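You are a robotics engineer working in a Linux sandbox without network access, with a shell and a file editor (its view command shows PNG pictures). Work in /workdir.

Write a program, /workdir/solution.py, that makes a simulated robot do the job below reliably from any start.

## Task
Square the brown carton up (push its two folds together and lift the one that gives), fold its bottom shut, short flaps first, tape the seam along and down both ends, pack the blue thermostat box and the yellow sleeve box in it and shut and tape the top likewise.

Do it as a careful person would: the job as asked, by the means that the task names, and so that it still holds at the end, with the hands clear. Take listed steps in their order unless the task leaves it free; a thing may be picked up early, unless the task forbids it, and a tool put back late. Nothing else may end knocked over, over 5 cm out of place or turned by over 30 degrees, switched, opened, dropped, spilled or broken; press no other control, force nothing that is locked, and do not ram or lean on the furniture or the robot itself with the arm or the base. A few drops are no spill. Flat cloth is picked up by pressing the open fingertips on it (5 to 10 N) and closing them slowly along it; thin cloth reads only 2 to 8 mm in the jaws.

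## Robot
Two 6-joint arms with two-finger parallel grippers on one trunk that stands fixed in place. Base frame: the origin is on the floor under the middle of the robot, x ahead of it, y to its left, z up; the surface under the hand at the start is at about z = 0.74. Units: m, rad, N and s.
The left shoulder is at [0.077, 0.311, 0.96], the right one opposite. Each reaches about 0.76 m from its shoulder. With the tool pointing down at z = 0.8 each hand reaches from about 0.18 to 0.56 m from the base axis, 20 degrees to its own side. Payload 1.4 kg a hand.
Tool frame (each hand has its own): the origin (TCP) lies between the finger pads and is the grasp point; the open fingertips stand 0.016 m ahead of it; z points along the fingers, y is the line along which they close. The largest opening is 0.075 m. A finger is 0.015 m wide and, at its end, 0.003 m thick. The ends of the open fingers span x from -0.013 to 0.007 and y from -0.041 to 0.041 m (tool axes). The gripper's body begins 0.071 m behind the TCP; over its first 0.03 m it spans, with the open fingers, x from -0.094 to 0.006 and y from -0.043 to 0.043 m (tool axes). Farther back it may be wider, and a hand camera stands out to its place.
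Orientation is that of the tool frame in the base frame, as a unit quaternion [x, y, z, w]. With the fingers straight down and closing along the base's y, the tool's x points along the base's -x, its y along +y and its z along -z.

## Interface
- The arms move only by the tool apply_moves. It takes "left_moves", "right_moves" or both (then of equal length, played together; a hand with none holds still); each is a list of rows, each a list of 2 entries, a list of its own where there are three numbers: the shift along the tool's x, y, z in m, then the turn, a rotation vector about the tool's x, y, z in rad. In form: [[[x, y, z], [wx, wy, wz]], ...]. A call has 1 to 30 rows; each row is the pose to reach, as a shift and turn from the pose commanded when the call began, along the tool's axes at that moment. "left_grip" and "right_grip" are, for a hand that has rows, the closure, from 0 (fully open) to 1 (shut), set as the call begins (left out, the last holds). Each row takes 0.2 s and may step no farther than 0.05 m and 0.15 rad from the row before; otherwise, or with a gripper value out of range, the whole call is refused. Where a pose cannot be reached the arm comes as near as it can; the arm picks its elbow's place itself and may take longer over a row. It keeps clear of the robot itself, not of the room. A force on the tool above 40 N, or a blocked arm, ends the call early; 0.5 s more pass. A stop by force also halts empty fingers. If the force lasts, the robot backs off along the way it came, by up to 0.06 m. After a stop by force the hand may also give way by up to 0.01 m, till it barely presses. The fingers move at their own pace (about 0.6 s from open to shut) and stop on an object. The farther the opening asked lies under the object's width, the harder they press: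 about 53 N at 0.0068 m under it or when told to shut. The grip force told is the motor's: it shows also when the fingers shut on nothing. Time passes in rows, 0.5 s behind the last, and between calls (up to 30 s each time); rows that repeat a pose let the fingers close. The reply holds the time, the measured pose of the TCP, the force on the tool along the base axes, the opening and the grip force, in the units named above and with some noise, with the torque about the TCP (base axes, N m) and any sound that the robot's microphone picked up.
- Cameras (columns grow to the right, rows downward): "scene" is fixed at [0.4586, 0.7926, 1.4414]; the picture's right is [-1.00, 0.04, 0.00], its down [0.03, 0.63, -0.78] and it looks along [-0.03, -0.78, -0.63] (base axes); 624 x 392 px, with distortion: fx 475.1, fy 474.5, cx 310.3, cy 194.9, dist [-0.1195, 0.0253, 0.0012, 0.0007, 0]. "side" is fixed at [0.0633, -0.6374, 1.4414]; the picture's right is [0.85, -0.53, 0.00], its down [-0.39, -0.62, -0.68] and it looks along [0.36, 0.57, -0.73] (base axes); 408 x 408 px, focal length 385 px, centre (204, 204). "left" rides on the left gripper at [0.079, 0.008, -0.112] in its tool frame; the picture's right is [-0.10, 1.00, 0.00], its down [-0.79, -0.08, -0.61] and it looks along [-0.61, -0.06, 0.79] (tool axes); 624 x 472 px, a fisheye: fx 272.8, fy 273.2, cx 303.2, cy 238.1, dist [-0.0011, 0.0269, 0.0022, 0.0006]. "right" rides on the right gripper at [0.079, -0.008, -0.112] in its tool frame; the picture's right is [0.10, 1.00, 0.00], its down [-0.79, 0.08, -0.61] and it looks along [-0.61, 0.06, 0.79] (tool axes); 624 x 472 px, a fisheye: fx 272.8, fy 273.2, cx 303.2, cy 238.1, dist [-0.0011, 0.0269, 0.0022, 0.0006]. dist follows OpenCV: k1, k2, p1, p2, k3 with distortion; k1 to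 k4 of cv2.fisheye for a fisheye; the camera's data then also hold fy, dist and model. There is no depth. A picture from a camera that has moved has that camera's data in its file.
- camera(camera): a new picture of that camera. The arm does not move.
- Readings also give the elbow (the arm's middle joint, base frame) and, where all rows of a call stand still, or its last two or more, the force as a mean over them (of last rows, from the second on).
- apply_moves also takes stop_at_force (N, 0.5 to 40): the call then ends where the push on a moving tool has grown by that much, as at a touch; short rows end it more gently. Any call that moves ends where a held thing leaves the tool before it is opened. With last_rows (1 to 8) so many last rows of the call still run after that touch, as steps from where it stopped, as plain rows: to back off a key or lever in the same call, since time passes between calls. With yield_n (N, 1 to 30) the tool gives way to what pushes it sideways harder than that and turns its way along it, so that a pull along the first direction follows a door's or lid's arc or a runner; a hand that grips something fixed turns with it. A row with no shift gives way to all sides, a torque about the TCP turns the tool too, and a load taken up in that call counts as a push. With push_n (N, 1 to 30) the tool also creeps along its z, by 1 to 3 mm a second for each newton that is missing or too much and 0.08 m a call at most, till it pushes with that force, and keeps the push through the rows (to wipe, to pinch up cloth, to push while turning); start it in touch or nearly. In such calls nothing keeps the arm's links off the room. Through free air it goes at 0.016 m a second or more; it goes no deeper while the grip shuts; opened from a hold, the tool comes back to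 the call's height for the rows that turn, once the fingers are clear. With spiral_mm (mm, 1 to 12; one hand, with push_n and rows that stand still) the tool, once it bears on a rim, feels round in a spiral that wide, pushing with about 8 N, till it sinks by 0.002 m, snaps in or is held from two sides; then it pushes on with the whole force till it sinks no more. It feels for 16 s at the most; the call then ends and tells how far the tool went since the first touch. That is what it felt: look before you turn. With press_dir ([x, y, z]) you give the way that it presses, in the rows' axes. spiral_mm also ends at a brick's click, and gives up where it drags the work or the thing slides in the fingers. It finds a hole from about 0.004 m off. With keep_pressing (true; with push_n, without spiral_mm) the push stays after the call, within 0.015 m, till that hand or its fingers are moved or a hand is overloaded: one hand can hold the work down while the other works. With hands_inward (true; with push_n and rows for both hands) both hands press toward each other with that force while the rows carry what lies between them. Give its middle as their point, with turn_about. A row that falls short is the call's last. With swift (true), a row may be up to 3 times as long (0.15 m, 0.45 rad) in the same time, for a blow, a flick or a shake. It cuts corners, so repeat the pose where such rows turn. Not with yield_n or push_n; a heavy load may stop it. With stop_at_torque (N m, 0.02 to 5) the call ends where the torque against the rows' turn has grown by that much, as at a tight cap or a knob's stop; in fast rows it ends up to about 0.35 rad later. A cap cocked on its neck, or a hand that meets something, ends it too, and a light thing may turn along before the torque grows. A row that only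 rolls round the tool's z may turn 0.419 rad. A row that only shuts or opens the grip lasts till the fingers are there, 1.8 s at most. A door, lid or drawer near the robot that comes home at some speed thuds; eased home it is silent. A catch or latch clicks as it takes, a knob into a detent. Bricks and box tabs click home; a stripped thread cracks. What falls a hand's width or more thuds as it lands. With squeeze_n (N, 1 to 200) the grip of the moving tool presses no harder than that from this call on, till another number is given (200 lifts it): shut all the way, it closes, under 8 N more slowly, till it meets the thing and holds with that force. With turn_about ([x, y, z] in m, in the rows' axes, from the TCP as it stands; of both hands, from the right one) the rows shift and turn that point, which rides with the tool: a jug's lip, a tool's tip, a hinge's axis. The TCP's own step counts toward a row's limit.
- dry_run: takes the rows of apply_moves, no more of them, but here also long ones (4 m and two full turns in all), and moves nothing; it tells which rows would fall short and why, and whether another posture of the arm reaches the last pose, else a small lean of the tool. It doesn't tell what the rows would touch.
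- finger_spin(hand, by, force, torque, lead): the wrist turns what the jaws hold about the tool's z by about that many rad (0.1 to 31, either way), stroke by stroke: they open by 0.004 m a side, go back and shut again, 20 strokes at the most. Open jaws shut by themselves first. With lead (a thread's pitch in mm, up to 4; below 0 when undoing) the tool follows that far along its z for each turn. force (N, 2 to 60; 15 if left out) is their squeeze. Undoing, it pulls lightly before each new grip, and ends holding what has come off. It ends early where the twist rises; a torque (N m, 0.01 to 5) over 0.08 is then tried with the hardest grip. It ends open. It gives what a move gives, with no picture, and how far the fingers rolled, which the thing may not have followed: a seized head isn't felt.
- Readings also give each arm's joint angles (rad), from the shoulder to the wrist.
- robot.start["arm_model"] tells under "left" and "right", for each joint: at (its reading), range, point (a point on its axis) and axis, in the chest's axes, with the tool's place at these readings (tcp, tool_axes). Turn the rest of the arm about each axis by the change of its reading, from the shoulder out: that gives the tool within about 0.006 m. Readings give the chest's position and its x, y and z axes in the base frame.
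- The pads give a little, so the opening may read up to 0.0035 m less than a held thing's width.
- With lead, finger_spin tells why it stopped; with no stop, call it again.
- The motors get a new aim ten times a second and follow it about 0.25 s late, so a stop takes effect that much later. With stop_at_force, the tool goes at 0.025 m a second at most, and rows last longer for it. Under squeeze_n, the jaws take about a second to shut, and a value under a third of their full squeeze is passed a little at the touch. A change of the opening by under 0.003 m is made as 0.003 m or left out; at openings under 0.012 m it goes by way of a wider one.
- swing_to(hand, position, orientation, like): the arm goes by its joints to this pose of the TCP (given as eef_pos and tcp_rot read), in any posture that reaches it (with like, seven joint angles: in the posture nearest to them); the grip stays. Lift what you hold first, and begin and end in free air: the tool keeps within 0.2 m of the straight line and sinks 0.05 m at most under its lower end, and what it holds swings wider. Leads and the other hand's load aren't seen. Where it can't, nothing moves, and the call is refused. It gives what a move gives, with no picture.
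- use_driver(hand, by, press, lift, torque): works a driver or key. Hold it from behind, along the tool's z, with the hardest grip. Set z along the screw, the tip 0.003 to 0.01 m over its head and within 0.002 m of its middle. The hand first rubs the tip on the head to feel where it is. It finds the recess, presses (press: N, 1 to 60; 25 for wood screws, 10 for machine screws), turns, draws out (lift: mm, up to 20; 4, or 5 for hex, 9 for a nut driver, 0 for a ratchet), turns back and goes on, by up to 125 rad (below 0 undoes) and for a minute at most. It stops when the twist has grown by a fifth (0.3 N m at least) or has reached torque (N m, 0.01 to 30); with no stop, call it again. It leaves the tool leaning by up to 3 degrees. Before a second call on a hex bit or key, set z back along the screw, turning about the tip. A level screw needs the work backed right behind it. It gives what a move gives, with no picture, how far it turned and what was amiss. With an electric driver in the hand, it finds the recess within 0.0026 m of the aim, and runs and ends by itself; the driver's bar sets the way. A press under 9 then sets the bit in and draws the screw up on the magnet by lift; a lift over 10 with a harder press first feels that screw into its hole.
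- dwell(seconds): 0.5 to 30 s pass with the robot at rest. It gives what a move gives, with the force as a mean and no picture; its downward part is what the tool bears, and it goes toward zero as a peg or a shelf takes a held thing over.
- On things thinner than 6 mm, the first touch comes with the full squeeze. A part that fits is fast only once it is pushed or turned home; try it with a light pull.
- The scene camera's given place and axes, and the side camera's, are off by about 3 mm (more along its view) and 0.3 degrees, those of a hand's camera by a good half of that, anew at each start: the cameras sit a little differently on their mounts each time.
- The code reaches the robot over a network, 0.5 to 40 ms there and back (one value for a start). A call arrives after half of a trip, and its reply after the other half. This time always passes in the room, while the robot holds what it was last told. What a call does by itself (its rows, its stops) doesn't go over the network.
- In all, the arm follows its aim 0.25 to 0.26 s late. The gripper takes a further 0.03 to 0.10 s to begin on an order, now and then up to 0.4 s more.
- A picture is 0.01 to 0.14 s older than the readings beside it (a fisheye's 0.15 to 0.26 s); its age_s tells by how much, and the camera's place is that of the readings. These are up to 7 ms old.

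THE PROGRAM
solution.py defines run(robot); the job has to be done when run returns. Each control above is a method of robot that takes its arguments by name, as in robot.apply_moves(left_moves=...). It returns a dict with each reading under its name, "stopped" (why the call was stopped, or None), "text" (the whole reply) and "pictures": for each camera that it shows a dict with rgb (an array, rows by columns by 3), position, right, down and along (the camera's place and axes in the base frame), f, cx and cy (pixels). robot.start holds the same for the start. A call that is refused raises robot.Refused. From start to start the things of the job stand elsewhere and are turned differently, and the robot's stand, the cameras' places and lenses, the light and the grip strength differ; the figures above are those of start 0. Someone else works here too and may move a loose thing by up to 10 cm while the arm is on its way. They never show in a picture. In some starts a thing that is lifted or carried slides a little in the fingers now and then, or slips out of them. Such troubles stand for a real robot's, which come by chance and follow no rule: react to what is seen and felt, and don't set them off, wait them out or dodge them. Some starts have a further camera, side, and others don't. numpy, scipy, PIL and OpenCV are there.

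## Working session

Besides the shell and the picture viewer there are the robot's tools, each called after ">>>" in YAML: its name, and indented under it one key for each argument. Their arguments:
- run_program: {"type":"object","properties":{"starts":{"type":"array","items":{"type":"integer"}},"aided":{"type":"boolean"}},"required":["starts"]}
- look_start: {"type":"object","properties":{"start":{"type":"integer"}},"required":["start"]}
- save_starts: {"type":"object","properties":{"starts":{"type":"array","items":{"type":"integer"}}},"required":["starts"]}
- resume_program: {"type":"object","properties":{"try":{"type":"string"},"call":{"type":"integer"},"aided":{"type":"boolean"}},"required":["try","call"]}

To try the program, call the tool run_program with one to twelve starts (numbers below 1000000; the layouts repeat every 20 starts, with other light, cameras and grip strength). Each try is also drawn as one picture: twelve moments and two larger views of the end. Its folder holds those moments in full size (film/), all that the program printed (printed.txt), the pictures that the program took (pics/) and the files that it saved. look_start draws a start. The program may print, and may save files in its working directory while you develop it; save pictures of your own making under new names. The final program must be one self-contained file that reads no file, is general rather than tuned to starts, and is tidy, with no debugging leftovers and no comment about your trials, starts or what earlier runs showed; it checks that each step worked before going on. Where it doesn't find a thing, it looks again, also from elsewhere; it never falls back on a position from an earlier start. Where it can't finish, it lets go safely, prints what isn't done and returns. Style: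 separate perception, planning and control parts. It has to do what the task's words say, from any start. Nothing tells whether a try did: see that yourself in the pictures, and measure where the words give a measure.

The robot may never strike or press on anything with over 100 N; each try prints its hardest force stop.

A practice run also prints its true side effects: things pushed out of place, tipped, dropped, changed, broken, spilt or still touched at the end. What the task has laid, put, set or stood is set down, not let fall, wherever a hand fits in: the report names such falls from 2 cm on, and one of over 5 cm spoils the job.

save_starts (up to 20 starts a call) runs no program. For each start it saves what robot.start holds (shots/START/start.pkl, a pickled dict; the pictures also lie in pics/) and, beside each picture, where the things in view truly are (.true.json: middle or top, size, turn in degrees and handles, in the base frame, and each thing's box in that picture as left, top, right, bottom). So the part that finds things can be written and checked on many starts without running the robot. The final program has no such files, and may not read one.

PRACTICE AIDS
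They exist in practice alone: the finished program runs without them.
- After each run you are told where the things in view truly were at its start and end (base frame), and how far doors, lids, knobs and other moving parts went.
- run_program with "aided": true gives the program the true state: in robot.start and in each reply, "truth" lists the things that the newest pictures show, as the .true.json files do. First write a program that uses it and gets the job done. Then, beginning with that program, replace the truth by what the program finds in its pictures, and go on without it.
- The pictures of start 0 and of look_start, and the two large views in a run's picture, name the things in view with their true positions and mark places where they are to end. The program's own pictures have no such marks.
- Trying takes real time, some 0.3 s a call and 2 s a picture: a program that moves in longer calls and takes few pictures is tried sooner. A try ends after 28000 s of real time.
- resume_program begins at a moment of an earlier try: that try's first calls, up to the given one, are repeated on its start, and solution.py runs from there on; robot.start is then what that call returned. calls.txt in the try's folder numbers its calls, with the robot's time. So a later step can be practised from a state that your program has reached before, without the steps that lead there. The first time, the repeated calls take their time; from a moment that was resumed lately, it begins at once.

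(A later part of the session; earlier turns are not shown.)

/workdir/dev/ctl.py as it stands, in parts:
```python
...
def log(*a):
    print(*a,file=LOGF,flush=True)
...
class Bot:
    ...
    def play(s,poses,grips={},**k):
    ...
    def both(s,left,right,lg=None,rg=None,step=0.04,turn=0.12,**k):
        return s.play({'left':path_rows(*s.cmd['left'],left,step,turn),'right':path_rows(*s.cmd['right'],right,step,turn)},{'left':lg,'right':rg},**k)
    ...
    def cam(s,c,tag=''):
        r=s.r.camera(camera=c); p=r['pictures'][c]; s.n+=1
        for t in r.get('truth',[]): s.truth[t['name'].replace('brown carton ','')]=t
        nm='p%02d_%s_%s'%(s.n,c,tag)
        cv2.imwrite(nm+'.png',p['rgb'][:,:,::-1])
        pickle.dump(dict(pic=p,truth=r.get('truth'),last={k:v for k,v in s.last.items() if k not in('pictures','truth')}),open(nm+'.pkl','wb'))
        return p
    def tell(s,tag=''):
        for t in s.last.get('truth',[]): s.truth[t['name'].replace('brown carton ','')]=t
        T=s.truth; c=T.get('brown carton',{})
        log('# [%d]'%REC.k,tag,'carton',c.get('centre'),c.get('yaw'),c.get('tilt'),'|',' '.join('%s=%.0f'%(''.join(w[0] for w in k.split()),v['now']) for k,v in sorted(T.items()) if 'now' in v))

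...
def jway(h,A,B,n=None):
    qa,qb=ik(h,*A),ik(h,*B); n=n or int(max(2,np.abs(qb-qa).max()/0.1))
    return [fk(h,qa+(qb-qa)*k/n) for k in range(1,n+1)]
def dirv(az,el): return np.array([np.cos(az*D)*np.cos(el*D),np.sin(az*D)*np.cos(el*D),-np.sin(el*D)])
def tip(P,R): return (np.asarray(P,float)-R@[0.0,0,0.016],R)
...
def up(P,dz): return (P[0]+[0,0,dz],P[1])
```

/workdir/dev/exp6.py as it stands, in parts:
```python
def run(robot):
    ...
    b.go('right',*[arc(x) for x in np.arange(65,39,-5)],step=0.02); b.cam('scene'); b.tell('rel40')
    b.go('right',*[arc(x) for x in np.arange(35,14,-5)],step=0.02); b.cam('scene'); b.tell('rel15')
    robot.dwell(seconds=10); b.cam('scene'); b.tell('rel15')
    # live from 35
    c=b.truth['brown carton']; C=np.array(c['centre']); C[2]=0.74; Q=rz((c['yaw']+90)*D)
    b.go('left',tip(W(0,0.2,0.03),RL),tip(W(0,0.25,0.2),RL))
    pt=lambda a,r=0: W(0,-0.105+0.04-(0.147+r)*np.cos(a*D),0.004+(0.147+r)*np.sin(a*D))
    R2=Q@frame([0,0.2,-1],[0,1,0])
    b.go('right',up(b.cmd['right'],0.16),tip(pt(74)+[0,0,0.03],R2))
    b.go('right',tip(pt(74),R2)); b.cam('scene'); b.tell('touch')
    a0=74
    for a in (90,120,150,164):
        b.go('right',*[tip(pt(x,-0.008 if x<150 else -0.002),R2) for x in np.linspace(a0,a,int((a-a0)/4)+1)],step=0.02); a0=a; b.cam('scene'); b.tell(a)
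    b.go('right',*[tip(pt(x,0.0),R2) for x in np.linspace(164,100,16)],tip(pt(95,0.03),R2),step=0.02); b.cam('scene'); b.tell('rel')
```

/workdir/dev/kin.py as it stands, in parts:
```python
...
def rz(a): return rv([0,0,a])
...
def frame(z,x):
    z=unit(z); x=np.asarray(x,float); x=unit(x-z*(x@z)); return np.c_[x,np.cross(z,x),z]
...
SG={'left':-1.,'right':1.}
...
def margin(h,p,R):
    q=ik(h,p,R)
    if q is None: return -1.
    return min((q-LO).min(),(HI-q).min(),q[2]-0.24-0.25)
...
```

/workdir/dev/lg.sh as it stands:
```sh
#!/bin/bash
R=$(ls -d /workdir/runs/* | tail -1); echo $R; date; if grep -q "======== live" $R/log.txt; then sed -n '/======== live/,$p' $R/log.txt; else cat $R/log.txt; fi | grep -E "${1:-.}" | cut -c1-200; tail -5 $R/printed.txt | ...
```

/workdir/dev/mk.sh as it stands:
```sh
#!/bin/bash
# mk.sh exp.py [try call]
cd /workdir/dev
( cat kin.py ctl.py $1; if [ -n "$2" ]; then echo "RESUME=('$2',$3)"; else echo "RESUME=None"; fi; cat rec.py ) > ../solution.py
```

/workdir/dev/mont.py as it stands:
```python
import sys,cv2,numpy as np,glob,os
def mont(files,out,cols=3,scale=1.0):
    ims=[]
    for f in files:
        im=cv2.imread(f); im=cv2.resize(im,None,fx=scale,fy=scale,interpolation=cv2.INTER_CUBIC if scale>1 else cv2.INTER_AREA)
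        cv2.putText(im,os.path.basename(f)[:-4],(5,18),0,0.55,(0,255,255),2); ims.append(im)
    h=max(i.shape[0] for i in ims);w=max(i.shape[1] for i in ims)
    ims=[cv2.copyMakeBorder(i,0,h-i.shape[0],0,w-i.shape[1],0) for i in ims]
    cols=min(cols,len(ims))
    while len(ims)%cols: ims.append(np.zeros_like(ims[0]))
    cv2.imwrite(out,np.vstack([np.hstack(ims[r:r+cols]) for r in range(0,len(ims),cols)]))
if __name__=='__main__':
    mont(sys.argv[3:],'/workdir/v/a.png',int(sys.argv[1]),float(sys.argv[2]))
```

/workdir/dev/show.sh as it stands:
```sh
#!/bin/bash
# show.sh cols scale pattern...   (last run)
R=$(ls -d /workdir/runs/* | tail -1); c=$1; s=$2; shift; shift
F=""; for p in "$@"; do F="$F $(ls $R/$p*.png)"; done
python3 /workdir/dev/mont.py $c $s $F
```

```bash
cd /workdir/dev; sed -i "s/b.go('right',up(b.cmd\['right'\],0.16),tip(pt(74)+\[0,0,0.03\],R2))/b.go('right',(b.cmd['right'][0]+[0,0.03,0.16],R2),tip(pt(74)+[0,0,0.03],R2))/" exp6.py; ./mk.sh exp6.py 010_start19 35; python3 mock.py 19 | tail -5
```

```text
-0.004077222981616724 0.0009092559171982595
======== live from call 35
```

>>> resume_program:
  try: "010_start19"
  call: 35
  aided: true

```text
start 19: the program ran to its end; ended at 68 s after 14 calls; force stops 3, the hardest at 58 N; side effects: carton back is still touched; picture: runs/013_start19/film.png
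truly, at the start (base frame, m): brown carton middle [0.4, -0.152, 0.742], turned -87.0 degrees; blue thermostat box middle [0.406, 0.105, 0.76], turned -89.0 degrees; brown carton inside top [0.356, -0.154, 0.818], turned -87.0 degrees; yellow sleeve box middle [0.52, 0.207, 0.76], turned -124.0 degrees; brown carton left bottom flap middle [0.314, -0.127, 0.748], turned to 0.0 degrees (shut 90.0, open 0.0); brown carton front bottom flap middle [0.312, -0.157, 0.742], turned to 0.0 degrees (shut 90.0, open 0.0); brown carton left wall middle [0.399, -0.122, 0.748], turned to 2.0 degrees (shut 90.0, open 0.0); brown carton back bottom flap middle [0.32, -0.306, 0.751], turned to 0.0 degrees (shut 90.0, open 0.0); brown carton left top flap middle [0.484, -0.118, 0.748], turned to 0.0 degrees (shut 90.0, open 0.0); brown carton back wall middle [0.408, -0.302, 0.751], turned to 178.0 degrees (shut 90.0, open 0.0); brown carton front top flap middle [0.489, -0.147, 0.742], turned to 0.0 degrees (shut 90.0, open 0.0); brown carton right bottom flap middle [0.325, -0.336, 0.744], turned to -0.0 degrees (shut 90.0, open 0.0); brown carton right wall middle [0.41, -0.332, 0.744], turned to 2.0 degrees (shut 90.0, open 0.0); brown carton back top flap middle [0.497, -0.297, 0.751], turned to 0.0 degrees (shut 90.0, open 0.0)
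truly, at the end (base frame, m): brown carton middle [0.392, -0.158, 0.742], turned -88.0 degrees; blue thermostat box middle [0.28, 0.238, 0.76], turned 1.0 degrees; brown carton inside top [0.347, -0.16, 0.818], turned -88.0 degrees; yellow sleeve box middle [0.52, 0.207, 0.76], turned -124.0 degrees; brown carton back wall middle [0.389, -0.052, 0.851], turned to 45.0 degrees (shut 90.0, open 0.0); brown carton back bottom flap middle [0.3, -0.055, 0.851], turned to 0.0 degrees (shut 90.0, open 0.0); brown carton back top flap middle [0.478, -0.05, 0.851], turned to 0.0 degrees (shut 90.0, open 0.0); brown carton right wall middle [0.394, -0.211, 0.798], turned to 135.0 degrees (shut 90.0, open 0.0); brown carton left wall middle [0.387, 0.001, 0.795], turned to 135.0 degrees (shut 90.0, open 0.0); brown carton right bottom flap middle [0.309, -0.214, 0.798], turned to -0.0 degrees (shut 90.0, open 0.0); brown carton right top flap middle [0.478, -0.209, 0.798], turned to -0.0 degrees (shut 90.0, open 0.0); brown carton front bottom flap middle [0.303, -0.161, 0.742], turned to 0.2 degrees (shut 90.0, open 0.0); brown carton left bottom flap middle [0.302, -0.002, 0.795], turned to -0.0 degrees (shut 90.0, open 0.0); brown carton front top flap middle [0.481, -0.156, 0.742], turned to 0.1 degrees (shut 90.0, open 0.0); brown carton left top flap middle [0.472, 0.003, 0.796], turned to 1.3 degrees (shut 90.0, open 0.0); leaflet middle [0.773, -0.123, 0.873], turned -98.0 degrees
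truly, parts that move: brown carton left bottom flap turns from 90 (shut) to 0 (open) degrees: 0 at the start, 0 to 0 on the way, -0 at the end; brown carton front bottom flap turns from 90 (shut) to 0 (open) degrees: 0 at the start, 0 to 0.2 on the way, 0.2 at the end; brown carton left wall turns from 90 (shut) to 0 (open) degrees: 2 at the start, 2 to 135 on the way, 135 at the end; brown carton back bottom flap turns from 90 (shut) to 0 (open) degrees: 0 at the start, 0 to 0 on the way, 0 at the end; brown carton left top flap turns from 90 (shut) to 0 (open) degrees: 0 at the start, 0 to 1.3 on the way, 1.3 at the end; brown carton back wall turns from 90 (shut) to 0 (open) degrees: 178 at the start, 45 to 178 on the way, 45 at the end; brown carton front top flap turns from 90 (shut) to 0 (open) degrees: 0 at the start, 0 to 0.1 on the way, 0.1 at the end; brown carton right bottom flap turns from 90 (shut) to 0 (open) degrees: -0 at the start, -0 to -0 on the way, -0 at the end
```

```bash
cd /workdir/dev; ./lg.sh
```

```text
/workdir/runs/013_start19
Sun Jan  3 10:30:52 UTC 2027
======== live from call 35
# [35] rel15 carton [0.401, -0.161, 0.742] -87.0 0 | bbf=0 btf=0 bw=106 fbf=0 ftf=0 lbf=0 ltf=1 lw=74 rbf=-0 rtf=-0 rw=74
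 l [36] t=56.6 p [0.3876 0.0992 0.9504] err [ 2.6 -2.2  1.2] [0.6 0.5 0.5] F [-1.3, -1.3, -2.7] w 0.0
 r [37] t=58.8 p [ 0.4049 -0.2681  0.9269] err [-1.8  1.4 -4.1] [-0.4  0.2  0.5] F [5.6, -2.4, -0.4] w 0.0
 r [38] t=59.5 p [ 0.4046 -0.2683  0.9084] err [-2.1  1.2  7.4] [ 0.7 -0.3  0.1] F [0.3, -5.7, 21.8] w 0.0
# [39] touch carton [0.401, -0.161, 0.742] -87.0 0 | bbf=0 btf=0 bw=106 fbf=0 ftf=0 lbf=0 ltf=1 lw=74 rbf=-0 rtf=-0 rw=74
 r [40] t=61.0 p [ 0.4011 -0.2085  0.9134] err [-3.5 20.5 14.7] [7.7 0.1 0.3] F [2.1, 1.7, 17.9] w 0.0
# [41] 90 carton [0.401, -0.161, 0.742] -87.0 0 | bbf=0 btf=0 bw=82 fbf=0 ftf=0 lbf=0 ltf=1 lw=98 rbf=-0 rtf=-0 rw=98
 r [42] t=63.2 p [ 0.3983 -0.1539  0.8816] err [-2.6  5.7  1.5] [1.9 0.4 0.6] F [-0.8, 0.4, 4.6] w 0.0
# [43] 120 carton [0.404, -0.19, 0.742] -86.0 0 | bbf=0 btf=0 bw=49 fbf=0 ftf=0 lbf=0 ltf=1 lw=131 rbf=-0 rtf=-0 rw=131
 r [44] t=65.5 p [ 0.3924 -0.1216  0.875 ] err [ -5.6 -18.   42.8] [3.  1.4 0.6] F [-1.4, -2.6, 7.1] w 0.0
   TEXT ['stops so far: 1, the hardest at 53 N', 'stopped in row 7 (right hand): the force on the tool passed its limit at 53 N (the readings are from after t
# [45] 150 carton [0.4, -0.17, 0.742] -87.0 0 | bbf=0 btf=0 bw=45 fbf=0 ftf=0 lbf=0 ltf=1 lw=135 rbf=-0 rtf=-0 rw=135
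 r [46] t=66.6 p [ 0.3883 -0.1192  0.8677] err [ -9.  -29.3  68. ] [2.2 3.  0.6] F [0.7, -0.4, 2.7] w 0.0
   TEXT ['stops so far: 2, the hardest at 58 N', 'stopped in row 3 (right hand): the force on the tool passed its limit at 58 N (the readings are from after t
# [47] 164 carton [0.399, -0.168, 0.742] -87.0 0 | bbf=0 btf=0 bw=45 fbf=0 ftf=0 lbf=-0 ltf=1 lw=135 rbf=-0 rtf=-0 rw=135
 r [48] t=67.9 p [ 0.3841 -0.1111  0.8751] err [-19.7 102.5 -60.9] [5.2 3.7 0.8] F [-5.1, -0.4, 4.2] w 0.0
   TEXT ['stops so far: 3, the hardest at 58 N', 'stopped in row 3 (right hand): the force on the tool passed its limit at 51 N (the readings are from after t
# [49] rel carton [0.392, -0.158, 0.742] -88.0 0 | bbf=0 btf=0 bw=45 fbf=0 ftf=0 lbf=-0 ltf=1 lw=135 rbf=-0 rtf=-0 rw=135
```

```bash
cd /workdir/dev
cat > t.py <<'EOF'
exec(open('kin.py').read())
def pinch(h,c,psi,kap,half=0.105,flip=False):
    s=SG[h]  # right hand points +y
    u=np.array([np.sin(psi*D),0,-np.cos(psi*D)]); z=np.array([0,s,0])*np.cos(kap*D)+u*np.sin(kap*D)
    R=frame(z,u if flip else -u)
    return np.array(c)+[0,-s*half,0]-R@[0,0,0.016],R
for x in (0.33,0.38,0.43):
  for y in (-0.16,-0.08,0):
    for kap in (20,30,40):
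      out=[]
      for h in SG:
        ok=[p for p in range(-90,181,5) if min(margin(h,*pinch(h,[x,y,z],p,kap)) for z in (0.82,0.86,0.9))>0.05]
        out.append((min(ok),max(ok),len(ok)*5-5) if ok else None)
      print(x,y,kap,out)
EOF
python3 t.py
```

```text
0.33 -0.16 20 [None, (-10, 70, 80)]
0.33 -0.16 30 [None, (-20, 80, 100)]
0.33 -0.16 40 [(55, 55, 0), (-20, 85, 105)]
0.33 -0.08 20 [None, (-40, 80, 120)]
0.33 -0.08 30 [(-70, 45, 15), (-40, 70, 110)]
0.33 -0.08 40 [(-60, 50, 30), (-35, 65, 100)]
0.33 0 20 [(-65, 55, 120), (-65, 55, 120)]
0.33 0 30 [(-55, 55, 110), (-55, 55, 110)]
0.33 0 40 [(-50, 50, 100), (-50, 50, 100)]
0.38 -0.16 20 [(-85, 60, 10), (5, 70, 65)]
0.38 -0.16 30 [(50, 60, 10), (-10, 80, 90)]
0.38 -0.16 40 [(50, 65, 15), (-15, 80, 95)]
0.38 -0.08 20 [(40, 55, 15), (-30, 80, 110)]
0.38 -0.08 30 [(-60, 55, 30), (-30, 75, 105)]
0.38 -0.08 40 [(-50, 60, 60), (-30, 65, 95)]
0.38 0 20 [(-55, 65, 120), (-55, 65, 120)]
0.38 0 30 [(-45, 60, 105), (-45, 60, 105)]
0.38 0 40 [(-40, 60, 100), (-40, 60, 100)]
0.43 -0.16 20 [(50, 75, 25), (15, 75, 60)]
0.43 -0.16 30 [(45, 70, 25), (-5, 85, 90)]
0.43 -0.16 40 [(45, 70, 25), (-10, 80, 90)]
0.43 -0.08 20 [(30, 70, 40), (-20, 85, 105)]
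0.43 -0.08 30 [(-50, 70, 65), (-25, 75, 100)]
0.43 -0.08 40 [(-40, 65, 105), (-20, 70, 90)]
0.43 0 20 [(-45, 75, 120), (-45, 75, 120)]
0.43 0 30 [(-40, 70, 110), (-40, 70, 110)]
0.43 0 40 [(-35, 65, 100), (-35, 65, 100)]
```

```bash
cd /workdir/dev; cp exp5b.py exp6.py; cat >> exp6.py <<'EOF'
    # live from 35
    c=b.truth['brown carton']; C=np.array(c['centre']); C[2]=0.74; Q=rz((c['yaw']+90)*D)
    def pinchR(psi,kap=32):
        u=np.array([np.sin(psi*D),0,-np.cos(psi*D)]); return frame(np.array([0,1,0])*np.cos(kap*D)+u*np.sin(kap*D),-u)
    RL0=frame(dirv(-70,35),[-1,0,0])
    def hands(c,Qc,psi,half): return tip(c+Qc@[0,half,0],Qc@RL0),tip(c+Qc@[0,-half,0],Qc@pinchR(psi))
    c0=W(0,-0.021,0.075)
    l,r=hands(c0,Q,75,0.15)
    b.both([tip(W(0,0.15,0.05),RL),l],[up(b.cmd['right'],0.06)]+jway('right',up(b.cmd['right'],0.06),up(r,0.03))+[r],1,0); b.cam('scene'); b.cam('right')
    l,r=hands(c0,Q,75,0.093); b.both([l],[r],step=0.01); b.cam('scene'); b.tell('pinch')
    c1=np.array([0.39,-0.12,0.90]); I=np.eye(3)
    l,r=hands(c1,I,75,0.093); b.both([l],[r],step=0.015); b.cam('scene'); b.tell('lift')
    P=[hands(c1,I,p,0.093) for p in range(70,-16,-5)]; b.play({'left':[p[0] for p in P],'right':[p[1] for p in P]}); b.cam('scene'); b.tell('turn')
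    c1=np.array([0.39,-0.10,0.865])
    l,r=hands(c1,I,-15,0.093); b.both([l],[r],step=0.008); b.cam('scene'); b.tell('down')
    l,r=hands(c1,I,-15,0.14); b.both([l],[r],step=0.008); b.cam('scene'); b.tell('free'); b.cam('side')
EOF
./mk.sh exp6.py 010_start19 35; python3 mock.py 19 | tail -5
```

```text
-0.004077222981616724 0.0009092559171982595
======== live from call 35
```

>>> resume_program:
  try: "010_start19"
  call: 35
  aided: true

```text
start 19: the program ran to its end; ended at 70 s after 14 calls; force stops 0; side effects: carton right top is still touched; picture: runs/014_start19/film.png
truly, at the start (base frame, m): brown carton middle [0.4, -0.152, 0.742], turned -87.0 degrees; blue thermostat box middle [0.406, 0.105, 0.76], turned -89.0 degrees; brown carton inside top [0.356, -0.154, 0.818], turned -87.0 degrees; yellow sleeve box middle [0.52, 0.207, 0.76], turned -124.0 degrees; brown carton left bottom flap middle [0.314, -0.127, 0.748], turned to 0.0 degrees (shut 90.0, open 0.0); brown carton front bottom flap middle [0.312, -0.157, 0.742], turned to 0.0 degrees (shut 90.0, open 0.0); brown carton left wall middle [0.399, -0.122, 0.748], turned to 2.0 degrees (shut 90.0, open 0.0); brown carton back bottom flap middle [0.32, -0.306, 0.751], turned to 0.0 degrees (shut 90.0, open 0.0); brown carton left top flap middle [0.484, -0.118, 0.748], turned to 0.0 degrees (shut 90.0, open 0.0); brown carton back wall middle [0.408, -0.302, 0.751], turned to 178.0 degrees (shut 90.0, open 0.0); brown carton front top flap middle [0.489, -0.147, 0.742], turned to 0.0 degrees (shut 90.0, open 0.0); brown carton right bottom flap middle [0.325, -0.336, 0.744], turned to -0.0 degrees (shut 90.0, open 0.0); brown carton right wall middle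 [0.41, -0.332, 0.744], turned to 2.0 degrees (shut 90.0, open 0.0); brown carton back top flap middle [0.497, -0.297, 0.751], turned to 0.0 degrees (shut 90.0, open 0.0)
truly, at the end (base frame, m): brown carton middle [0.36, -0.131, 0.746], turned -86.0 degrees; blue thermostat box middle [0.28, 0.238, 0.76], turned 1.0 degrees; brown carton inside top [0.322, -0.134, 0.827], turned -86.0 degrees; yellow sleeve box middle [0.52, 0.207, 0.76], turned -124.0 degrees; brown carton left wall middle [0.359, -0.02, 0.823], turned to 92.8 degrees (shut 90.0, open 0.0); brown carton right wall middle [0.374, -0.234, 0.823], turned to 92.8 degrees (shut 90.0, open 0.0); brown carton right top flap middle [0.458, -0.227, 0.815], turned to 0.6 degrees (shut 90.0, open 0.0); brown carton left top flap middle [0.443, -0.015, 0.815], turned to 1.1 degrees (shut 90.0, open 0.0); brown carton back wall middle [0.373, -0.123, 0.899], turned to 87.2 degrees (shut 90.0, open 0.0); brown carton back top flap middle [0.461, -0.116, 0.89], turned to 1.1 degrees (shut 90.0, open 0.0); brown carton left bottom flap middle [0.274, -0.027, 0.831], turned to 0.0 degrees (shut 90.0, open 0.0); brown carton right bottom flap middle [0.29, -0.24, 0.83], turned to 0.0 degrees (shut 90.0, open 0.0); brown carton back bottom flap middle [0.285, -0.129, 0.907], turned to 0.1 degrees (shut 90.0, open 0.0); brown carton front top flap middle [0.448, -0.125, 0.742], turned to 5.2 degrees (shut 90.0, open 0.0); brown carton front bottom flap middle [0.271, -0.138, 0.755], turned to 0.7 degrees (shut 90.0, open 0.0); red tape gun middle [0.515, -0.572, 0.769], turned 17.0 degrees
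truly, parts that move: brown carton left bottom flap turns from 90 (shut) to 0 (open) degrees: 0 at the start, 0 to 0 on the way, 0 at the end; brown carton front bottom flap turns from 90 (shut) to 0 (open) degrees: 0 at the start, 0 to 0.7 on the way, 0.7 at the end; brown carton left wall turns from 90 (shut) to 0 (open) degrees: 2 at the start, 2 to 128 on the way, 92.8 at the end; brown carton back bottom flap turns from 90 (shut) to 0 (open) degrees: 0 at the start, 0 to 0.1 on the way, 0.1 at the end; brown carton left top flap turns from 90 (shut) to 0 (open) degrees: 0 at the start, 0 to 1.3 on the way, 1.1 at the end; brown carton back wall turns from 90 (shut) to 0 (open) degrees: 178 at the start, 52 to 178 on the way, 87.2 at the end; brown carton front top flap turns from 90 (shut) to 0 (open) degrees: 0 at the start, 0 to 5.2 on the way, 5.2 at the end; brown carton right bottom flap turns from 90 (shut) to 0 (open) degrees: -0 at the start, -0 to -0 on the way, 0 at the end
```

```bash
cd /workdir/dev; ./lg.sh; ./show.sh 3 0.7 p15 p16 p18 p19 p21 p22
```

```text
/workdir/runs/014_start19
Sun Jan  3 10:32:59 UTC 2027
======== live from call 35
# [35] rel15 carton [0.401, -0.161, 0.742] -87.0 0 | bbf=0 btf=0 bw=106 fbf=0 ftf=0 lbf=0 ltf=1 lw=74 rbf=-0 rtf=-0 rw=74
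 l [36] t=58.4 p [ 0.3897 -0.0198  0.8228] err [ 0.6  0.3 -1.4] [0.5 0.7 0. ] F [2.7, -1.5, -2.2] w 0.0
 r [36] t=58.4 p [ 0.4013 -0.347   0.8153] err [-1.2 -1.3 -1.9] [-1.   0.4  0.4] F [-2.5, 3.2, 2.5] w 0.0746
 l [39] t=60.2 p [ 0.3941 -0.0572  0.8047] err [  2.   19.8 -19.5] [6.1 2.4 2.6] F [-7.2, 23.3, 8.9] w 0.0
 r [39] t=60.2 p [ 0.4051 -0.3006  0.8193] err [  5.6 -11.8   2.1] [ 0.2 -2.  -1.2] F [3.1, -15.0, 0.8] w 0.0746
# [40] pinch carton [0.401, -0.176, 0.742] -85.0 0 | bbf=0 btf=0 bw=91 fbf=0 ftf=0 lbf=0 ltf=1 lw=89 rbf=-0 rtf=-0 rw=89
 l [41] t=62.4 p [ 0.3869 -0.0137  0.9046] err [ 1.4  1.  -4.6] [1.5 0.9 0.9] F [0.3, 0.5, -3.3] w 0.0
 r [41] t=62.4 p [ 0.3877 -0.2299  0.8942] err [ 5.9 -3.3 -8. ] [-2.  -0.5 -1.6] F [2.6, -2.0, -5.8] w 0.0749
# [42] lift carton [0.391, -0.118, 0.834] -85.0 35 | bbf=0 btf=0 bw=56 fbf=1 ftf=0 lbf=0 ltf=1 lw=124 rbf=-0 rtf=-0 rw=124
 l [43] t=66.5 p [ 0.3867 -0.0137  0.9046] err [ 1.2  1.  -4.6] [1.5 0.8 0.8] F [-0.3, 1.6, -2.3] w 0.0
 r [43] t=66.5 p [ 0.3958 -0.2257  0.909 ] err [3.6 0.9 0.8] [ 0.8 -1.  -0.5] F [-4.8, 0.7, 4.1] w 0.0746
# [44] turn carton [0.362, -0.14, 0.788] -87.0 25 | bbf=0 btf=1 bw=55 fbf=1 ftf=1 lbf=0 ltf=1 lw=125 rbf=0 rtf=0 rw=125
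 l [45] t=68.3 p [0.3836 0.0079 0.8702] err [-1.9  2.6 -4. ] [2.1 1.6 0.9] F [-0.5, 2.1, 1.7] w 0.0
 r [45] t=68.3 p [ 0.3985 -0.1997  0.8964] err [ 6.3  6.9 23.2] [ 6.6 -2.1 -1.8] F [0.9, 1.6, 13.6] w 0.0742
# [46] down carton [0.36, -0.137, 0.776] -86.0 17 | bbf=0 btf=1 bw=52 fbf=1 ftf=5 lbf=0 ltf=1 lw=128 rbf=0 rtf=-1 rw=128
 l [47] t=70.0 p [0.3873 0.0507 0.874 ] err [ 1.8 -1.6 -0.2] [0.6 0.2 0.5] F [2.0, -2.1, -3.6] w 0.0
 r [47] t=70.0 p [ 0.4024 -0.2459  0.9026] err [10.2  7.7 29.4] [ 7.5 -1.8 -3.7] F [-2.9, 2.9, 15.5] w 0.0742
# [48] free carton [0.36, -0.131, 0.746] -86.0 5 | bbf=0 btf=1 bw=87 fbf=1 ftf=5 lbf=0 ltf=1 lw=93 rbf=0 rtf=1 rw=93
```

View /workdir/v/a.png

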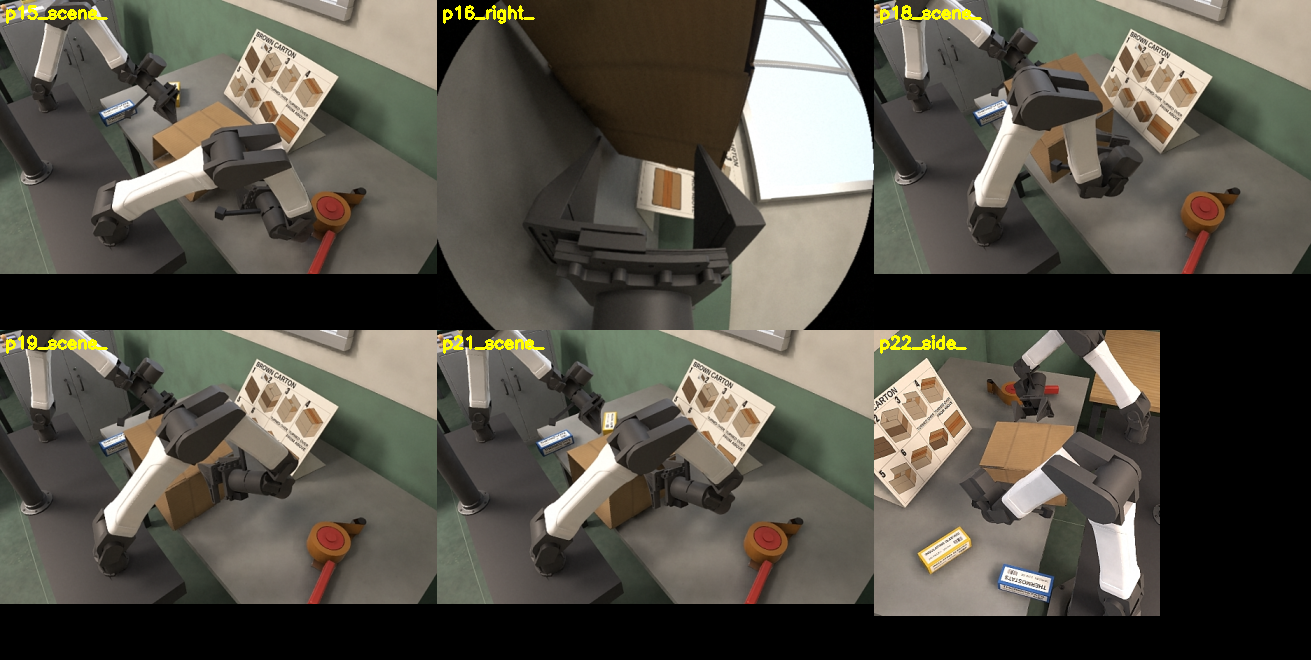

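```bash
cd /workdir/runs/014_start19; python3 -c "
import pickle,glob
for f in ['p17','p18','p19']:
    d=pickle.load(open(glob.glob(f+'*.pkl')[0],'rb'))
    print(f)
    for t in d['truth']:
        if 'wall' in t['name'] or t['name']=='brown carton': print('  ',t['name'],t['centre'],t.get('axis'),t.get('pivot'),t.get('now'))
"; cd /workdir; python3 -c "
import cv2,numpy as np
a=[cv2.imread('runs/014_start19/%s_scene_.png'%p)[60:330,130:450] for p in('p17','p18')]
cv2.imwrite('v/a.png',cv2.resize(np.hstack(a),None,fx=2,fy=2,interpolation=cv2.INTER_CUBIC))"
```

```text
p17
   brown carton [0.401, -0.176, 0.742] None None None
   brown carton left wall [0.391, -0.071, 0.819] [-1.0, -0.09, 0.0] [0.392, -0.075, 0.894] 88.6
   brown carton right wall [0.411, -0.284, 0.819] [-1.0, -0.09, 0.0] [0.411, -0.28, 0.743] 88.6
   brown carton back wall [0.401, -0.179, 0.895] [-1.0, -0.09, 0.0] [0.411, -0.284, 0.893] 91.4
p18
   brown carton [0.391, -0.118, 0.834] None None None
   brown carton right wall [0.401, -0.207, 0.851] [-0.99, -0.11, 0.02] [0.399, -0.204, 0.776] 124.3
   brown carton left wall [0.384, -0.032, 0.971] [-0.99, -0.11, 0.02] [0.385, -0.034, 1.046] 124.3
   brown carton back wall [0.394, -0.121, 0.987] [-0.99, -0.11, 0.02] [0.402, -0.205, 0.926] 55.7
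p19
   brown carton [0.362, -0.14, 0.788] None None None
   brown carton left wall [0.36, -0.031, 0.908] [-1.0, -0.06, 0.04] [0.362, -0.021, 0.983] 124.6
   brown carton right wall [0.369, -0.225, 0.819] [-1.0, -0.06, 0.04] [0.367, -0.235, 0.745] 124.6
   brown carton back wall [0.366, -0.116, 0.939] [-1.0, -0.06, 0.04] [0.371, -0.211, 0.893] 55.4
```

View /workdir/v/a.png

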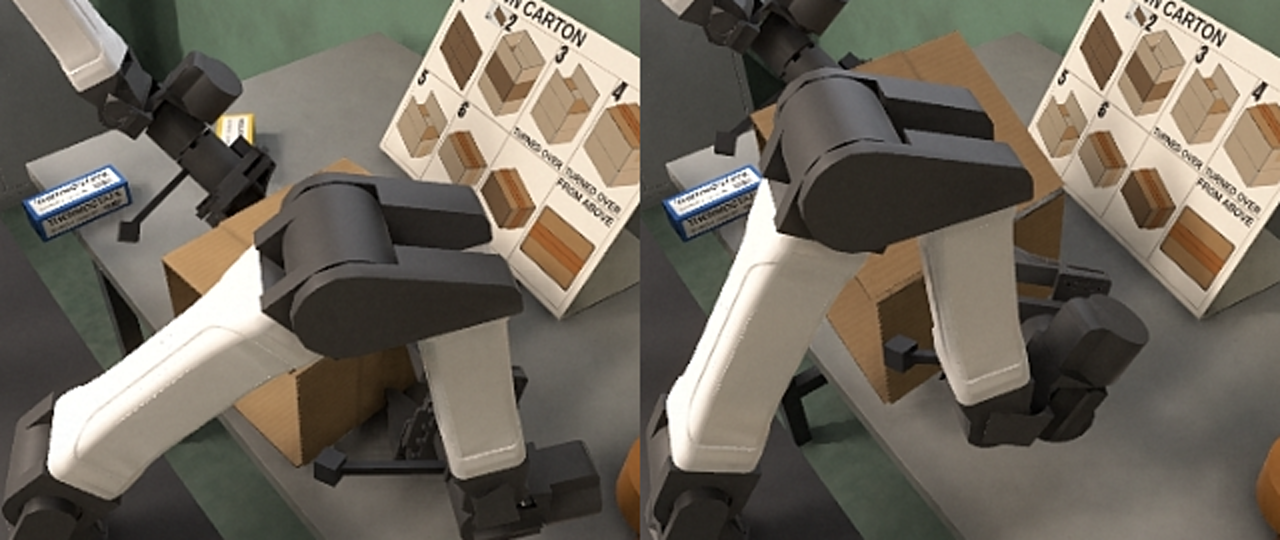

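```bash
cd /workdir/dev; cp exp5b.py exp6.py; cat >> exp6.py <<'EOF'
    # live from 35
    c=b.truth['brown carton']; C=np.array(c['centre']); C[2]=0.74; Q=rz((c['yaw']+90)*D)
    def pinchR(psi,kap=32):
        u=np.array([np.sin(psi*D),0,-np.cos(psi*D)]); return frame(np.array([0,1,0])*np.cos(kap*D)+u*np.sin(kap*D),-u)
    RL0=frame(dirv(-70,35),[-1,0,0])
    def hands(c,Qc,psi,half): return tip(c+Qc@[0,half,0],Qc@RL0),tip(c+Qc@[0,-half,0],Qc@pinchR(psi))
    c0=W(0,-0.021,0.075)
    l,r=hands(c0,Q,75,0.15)
    b.both([tip(W(0,0.15,0.05),RL),l],[up(b.cmd['right'],0.06)]+jway('right',up(b.cmd['right'],0.06),up(r,0.03))+[r],1,0); b.cam('scene'); b.cam('right')
    def st(tag):
        b.cam('side'); b.tell(tag); log('     walls',b.truth['left wall']['centre'],b.truth['right wall']['centre'])
    for half in (0.125,0.115,0.108,0.102):
        l,r=hands(c0+[0,0,0.005],Q,75,half); b.both([l],[r],step=0.005); st('pinch')
    b.cam('left'); b.cam('right')
    for dz in (0.015,0.03,0.05,0.085):
        l,r=hands(c0+[0,0,dz],Q,75,half); b.both([l],[r],step=0.005); st('lift')
    b.cam('left'); b.cam('right')
EOF
./mk.sh exp6.py 014_start19 38; python3 mock.py 19 | tail -1
```

```text
(no output)
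```

>>> resume_program:
  try: "014_start19"
  call: 38
  aided: true

```text
start 19: the program ran to its end; ended at 69 s after 20 calls; force stops 0; side effects: carton right is still touched; carton left is still touched; picture: runs/015_start19/film.png
truly, at the start (base frame, m): brown carton middle [0.4, -0.152, 0.742], turned -87.0 degrees; blue thermostat box middle [0.406, 0.105, 0.76], turned -89.0 degrees; brown carton inside top [0.356, -0.154, 0.818], turned -87.0 degrees; yellow sleeve box middle [0.52, 0.207, 0.76], turned -124.0 degrees; brown carton left bottom flap middle [0.314, -0.127, 0.748], turned to 0.0 degrees (shut 90.0, open 0.0); brown carton front bottom flap middle [0.312, -0.157, 0.742], turned to 0.0 degrees (shut 90.0, open 0.0); brown carton left wall middle [0.399, -0.122, 0.748], turned to 2.0 degrees (shut 90.0, open 0.0); brown carton back bottom flap middle [0.32, -0.306, 0.751], turned to 0.0 degrees (shut 90.0, open 0.0); brown carton left top flap middle [0.484, -0.118, 0.748], turned to 0.0 degrees (shut 90.0, open 0.0); brown carton back wall middle [0.408, -0.302, 0.751], turned to 178.0 degrees (shut 90.0, open 0.0); brown carton front top flap middle [0.489, -0.147, 0.742], turned to 0.0 degrees (shut 90.0, open 0.0); brown carton right bottom flap middle [0.325, -0.336, 0.744], turned to -0.0 degrees (shut 90.0, open 0.0); brown carton right wall middle [0.41, -0.332, 0.744], turned to 2.0 degrees (shut 90.0, open 0.0); brown carton back top flap middle [0.497, -0.297, 0.751], turned to 0.0 degrees (shut 90.0, open 0.0)
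truly, at the end (base frame, m): brown carton middle [0.4, -0.177, 0.813], turned -83.0 degrees; blue thermostat box middle [0.28, 0.238, 0.76], turned 1.0 degrees; yellow sleeve box middle [0.52, 0.207, 0.76], turned -124.0 degrees; brown carton left wall middle [0.386, -0.071, 0.891], turned to 90.9 degrees (shut 90.0, open 0.0); brown carton right wall middle [0.411, -0.283, 0.89], turned to 90.9 degrees (shut 90.0, open 0.0); brown carton right bottom flap middle [0.326, -0.293, 0.888], turned to -0.0 degrees (shut 90.0, open 0.0); brown carton left top flap middle [0.47, -0.061, 0.892], turned to 1.3 degrees (shut 90.0, open 0.0); brown carton left bottom flap middle [0.301, -0.08, 0.889], turned to 0.0 degrees (shut 90.0, open 0.0); brown carton right top flap middle [0.495, -0.273, 0.891], turned to -0.0 degrees (shut 90.0, open 0.0); brown carton back wall middle [0.396, -0.176, 0.967], turned to 89.1 degrees (shut 90.0, open 0.0); brown carton back top flap middle [0.485, -0.166, 0.969], turned to 0.0 degrees (shut 90.0, open 0.0); brown carton back bottom flap middle [0.308, -0.186, 0.965], turned to 0.0 degrees (shut 90.0, open 0.0); brown carton front bottom flap middle [0.312, -0.188, 0.811], turned to 0.2 degrees (shut 90.0, open 0.0); red tape gun middle [0.515, -0.572, 0.769], turned 17.0 degrees; leaflet middle [0.773, -0.123, 0.873], turned -98.0 degrees
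truly, parts that move: brown carton left bottom flap turns from 90 (shut) to 0 (open) degrees: 0 at the start, 0 to 0 on the way, 0 at the end; brown carton front bottom flap turns from 90 (shut) to 0 (open) degrees: 0 at the start, 0 to 0.2 on the way, 0.2 at the end; brown carton left wall turns from 90 (shut) to 0 (open) degrees: 2 at the start, 2 to 90.9 on the way, 90.9 at the end; brown carton back bottom flap turns from 90 (shut) to 0 (open) degrees: 0 at the start, 0 to 0 on the way, 0 at the end; brown carton left top flap turns from 90 (shut) to 0 (open) degrees: 0 at the start, 0 to 1.3 on the way, 1.3 at the end; brown carton back wall turns from 90 (shut) to 0 (open) degrees: 178 at the start, 89.1 to 178 on the way, 89.1 at the end; brown carton front top flap turns from 90 (shut) to 0 (open) degrees: 0 at the start, 0 to 0 on the way, 0 at the end; brown carton right bottom flap turns from 90 (shut) to 0 (open) degrees: -0 at the start, -0 to -0 on the way, -0 at the end
```

```bash
cd /workdir/dev; ./lg.sh | sed 's/bbf.*ltf=[-0-9]*//'; ./show.sh 2 0.8 p21 p22 p27 p28
```

```text
/workdir/runs/015_start19
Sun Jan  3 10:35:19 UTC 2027
======== live from call 38
 l [39] t=60.4 p [ 0.393  -0.0461  0.8306] err [ 2.6 -1.   1.4] [ 0.2 -0.   0.2] F [-3.6, 2.1, 1.6] w 0.0
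 r [39] t=60.4 p [ 0.4005 -0.3229  0.8169] err [-0.7 -2.1 -5.3] [-0.6  0.3  0.3] F [0.9, -4.2, -3.1] w 0.0746
# [40] pinch carton [0.401, -0.16, 0.742] -87.0 0 |  lw=74 rbf=-0 rtf=-0 rw=74
     walls [0.396, -0.073, 0.816] [0.408, -0.287, 0.815]
 l [41] t=61.4 p [ 0.3929 -0.0537  0.8285] err [ 1.9  1.4 -0.7] [0.6 0.2 0.5] F [-3.0, 6.7, 3.5] w 0.0
 r [41] t=61.4 p [ 0.4019 -0.3141  0.8188] err [ 1.3 -3.3 -3.4] [-0.6  0.2  0.1] F [2.5, -7.5, -4.9] w 0.0746
# [42] pinch carton [0.4, -0.154, 0.742] -86.0 0 |  lw=75 rbf=-0 rtf=-0 rw=75
     walls [0.395, -0.067, 0.817] [0.408, -0.281, 0.816]
 l [43] t=62.3 p [ 0.3916 -0.0557  0.8222] err [ 0.3  6.4 -7. ] [2.4 1.  1. ] F [-4.0, 7.5, 2.1] w 0.0
 r [43] t=62.3 p [ 0.4036 -0.3081  0.8219] err [ 3.3 -4.3 -0.3] [ 0.8 -0.1 -0.5] F [1.6, -4.7, -1.4] w 0.0749
# [44] pinch carton [0.398, -0.173, 0.742] -84.0 0 |  lw=86 rbf=-0 rtf=-0 rw=86
     walls [0.388, -0.072, 0.819] [0.409, -0.285, 0.818]
 l [45] t=63.3 p [ 0.3918 -0.0564  0.8176] err [  0.2  11.6 -11.6] [3.7 1.7 1.4] F [-5.0, 12.8, 3.5] w 0.0
 r [45] t=63.3 p [ 0.404  -0.3042  0.8232] err [ 4.  -6.4  1. ] [ 0.5 -0.7 -0.8] F [2.6, -9.9, -1.8] w 0.0749
# [46] pinch carton [0.398, -0.175, 0.742] -84.0 0 |  lw=88 rbf=-0 rtf=-0 rw=88
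     walls [0.388, -0.072, 0.819] [0.409, -0.284, 0.819]
 l [49] t=64.5 p [ 0.3893 -0.0546  0.8217] err [ -2.3  13.4 -17.5] [4.6 2.5 1.5] F [1.9, 5.5, -4.7] w 0.0
 r [49] t=64.5 p [ 0.4038 -0.3028  0.827 ] err [ 3.8 -5.  -5.2] [-1.4 -1.7 -0.3] F [2.7, -7.6, -3.8] w 0.0749
# [50] lift carton [0.398, -0.176, 0.744] -83.0 1 |  lw=90 rbf=-0 rtf=-0 rw=90
     walls [0.385, -0.07, 0.821] [0.409, -0.282, 0.821]
 l [51] t=65.8 p [ 0.3893 -0.0547  0.8371] err [ -2.3  13.3 -17.1] [4.6 2.3 1.4] F [-0.1, 7.8, -3.8] w 0.0
 r [51] t=65.8 p [ 0.4036 -0.3028  0.8415] err [ 3.6 -5.  -5.7] [-1.5 -1.6 -0.3] F [2.9, -7.7, -2.8] w 0.0749
# [52] lift carton [0.398, -0.176, 0.759] -83.0 1 |  lw=90 rbf=-0 rtf=-0 rw=90
     walls [0.385, -0.07, 0.837] [0.409, -0.282, 0.836]
 l [53] t=67.3 p [ 0.3893 -0.0546  0.8561] err [ -2.3  13.4 -18.1] [4.9 2.4 1.5] F [-2.5, 9.6, -3.0] w 0.0
 r [53] t=67.3 p [ 0.4034 -0.3027  0.8617] err [ 3.4 -4.9 -5.5] [-1.9 -1.9 -0.4] F [3.1, -7.6, -3.6] w 0.0749
# [54] lift carton [0.398, -0.177, 0.779] -83.0 1 |  lw=90 rbf=-0 rtf=-0 rw=90
     walls [0.385, -0.07, 0.856] [0.409, -0.282, 0.856]
 l [55] t=69.3 p [ 0.3905 -0.055   0.8909] err [ -1.1  13.  -18.3] [5.  2.6 1.5] F [1.8, 6.0, -3.4] w 0.0
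 r [55] t=69.3 p [ 0.4045 -0.3031  0.8957] err [ 4.5 -5.3 -6.5] [-2.1 -2.  -0.4] F [3.3, -7.8, -2.7] w 0.0749
# [56] lift carton [0.4, -0.177, 0.813] -83.0 1 |  lw=91 rbf=-0 rtf=-0 rw=91
     walls [0.386, -0.071, 0.891] [0.411, -0.283, 0.89]
```

View /workdir/v/a.png

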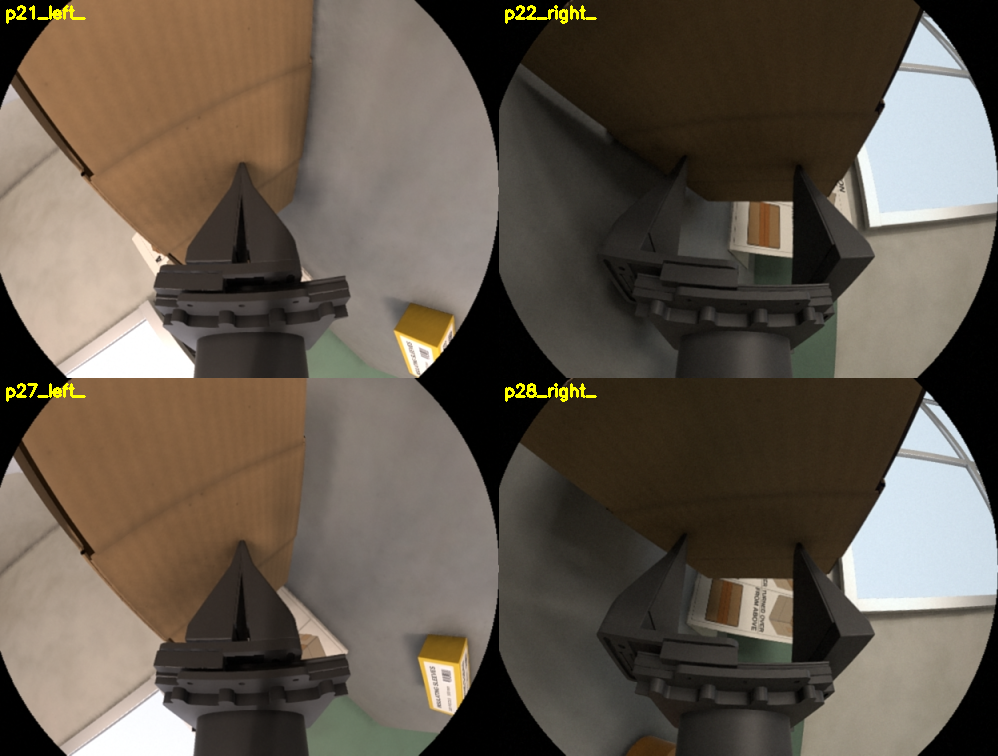

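```bash
cd /workdir/dev; cat >> exp6.py <<'EOF'
    # live from 58
    c1=np.array([0.39,-0.14,0.915]); I=np.eye(3)
    l,r=hands(c1,I,75,half); b.both([l],[r],step=0.006); st('carry')
    for a0,a1 in ((75,45),(45,15),(15,-15)):
        P=[hands(c1,I,p,half) for p in np.arange(a0-2.5,a1-1,-2.5)]; b.play({'left':[p[0] for p in P],'right':[p[1] for p in P]}); st('turn')
    c1=np.array([0.39,-0.10,0.915])
    l,r=hands(c1,I,-15,half); b.both([l],[r],step=0.006); st('carry')
    c1=np.array([0.39,-0.10,0.872])
    l,r=hands(c1,I,-15,half); b.both([l],[r],step=0.005); st('down')
    l,r=hands(c1,I,-15,0.14); b.both([l],[r],step=0.005); b.cam('scene'); st('free')
EOF
./mk.sh exp6.py 015_start19 58; python3 mock.py 19 | tail -1
```

```text
(no output)
```

>>> resume_program:
  try: "015_start19"
  call: 58
  aided: true

```text
start 19: the program ran to its end; ended at 87 s after 15 calls; force stops 0; side effects: carton back top is still touched; picture: runs/016_start19/film.png
truly, at the start (base frame, m): brown carton middle [0.4, -0.152, 0.742], turned -87.0 degrees; blue thermostat box middle [0.406, 0.105, 0.76], turned -89.0 degrees; brown carton inside top [0.356, -0.154, 0.818], turned -87.0 degrees; yellow sleeve box middle [0.52, 0.207, 0.76], turned -124.0 degrees; brown carton left bottom flap middle [0.314, -0.127, 0.748], turned to 0.0 degrees (shut 90.0, open 0.0); brown carton front bottom flap middle [0.312, -0.157, 0.742], turned to 0.0 degrees (shut 90.0, open 0.0); brown carton left wall middle [0.399, -0.122, 0.748], turned to 2.0 degrees (shut 90.0, open 0.0); brown carton back bottom flap middle [0.32, -0.306, 0.751], turned to 0.0 degrees (shut 90.0, open 0.0); brown carton left top flap middle [0.484, -0.118, 0.748], turned to 0.0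 degrees (shut 90.0, open 0.0); brown carton back wall middle [0.408, -0.302, 0.751], turned to 178.0 degrees (shut 90.0, open 0.0); brown carton front top flap middle [0.489, -0.147, 0.742], turned to 0.0 degrees (shut 90.0, open 0.0); brown carton right bottom flap middle [0.325, -0.336, 0.744], turned to -0.0 degrees (shut 90.0, open 0.0); brown carton right wall middle [0.41, -0.332, 0.744], turned to 2.0 degrees (shut 90.0, open 0.0); brown carton back top flap middle [0.497, -0.297, 0.751], turned to 0.0 degrees (shut 90.0, open 0.0)
truly, at the end (base frame, m): brown carton middle [0.393, -0.137, 0.746], turned -97.0 degrees; blue thermostat box middle [0.28, 0.238, 0.76], turned 1.0 degrees; brown carton inside top [0.355, -0.133, 0.826], turned -97.0 degrees; yellow sleeve box middle [0.52, 0.207, 0.76], turned -124.0 degrees; brown carton back wall middle [0.402, -0.166, 0.897], turned to 100.5 degrees (shut 90.0, open 0.0); brown carton back top flap middle [0.488, -0.177, 0.882], turned to 11.3 degrees (shut 90.0, open 0.0); brown carton right wall middle [0.384, -0.258, 0.821], turned to 79.5 degrees (shut 90.0, open 0.0); brown carton left bottom flap middle [0.327, -0.035, 0.829], turned to 0.0 degrees (shut 90.0, open 0.0); brown carton left wall middle [0.41, -0.046, 0.822], turned to 79.5 degrees (shut 90.0, open 0.0); brown carton right top flap middle [0.468, -0.268, 0.814], turned to 0.5 degrees (shut 90.0, open 0.0); brown carton back bottom flap middle [0.314, -0.155, 0.904], turned to 0.2 degrees (shut 90.0, open 0.0); brown carton right bottom flap middle [0.3, -0.247, 0.828], turned to 0.0 degrees (shut 90.0, open 0.0); brown carton left top flap middle [0.494, -0.057, 0.814], turned to 1.3 degrees (shut 90.0, open 0.0); brown carton front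 top flap middle [0.481, -0.148, 0.742], turned to 4.8 degrees (shut 90.0, open 0.0); brown carton front bottom flap middle [0.305, -0.126, 0.754], turned to 0.8 degrees (shut 90.0, open 0.0); red tape gun middle [0.515, -0.572, 0.769], turned 17.0 degrees
truly, parts that move: brown carton left bottom flap turns from 90 (shut) to 0 (open) degrees: 0 at the start, 0 to 0 on the way, 0 at the end; brown carton front bottom flap turns from 90 (shut) to 0 (open) degrees: 0 at the start, 0 to 1 on the way, 0.8 at the end; brown carton left wall turns from 90 (shut) to 0 (open) degrees: 2 at the start, 2 to 114.3 on the way, 79.5 at the end; brown carton back bottom flap turns from 90 (shut) to 0 (open) degrees: 0 at the start, 0 to 0.2 on the way, 0.2 at the end; brown carton left top flap turns from 90 (shut) to 0 (open) degrees: 0 at the start, 0 to 1.3 on the way, 1.3 at the end; brown carton back wall turns from 90 (shut) to 0 (open) degrees: 178 at the start, 65.7 to 178 on the way, 100.5 at the end; brown carton front top flap turns from 90 (shut) to 0 (open) degrees: 0 at the start, 0 to 4.8 on the way, 4.8 at the end; brown carton right bottom flap turns from 90 (shut) to 0 (open) degrees: -0 at the start, -0 to -0 on the way, 0 at the end
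```

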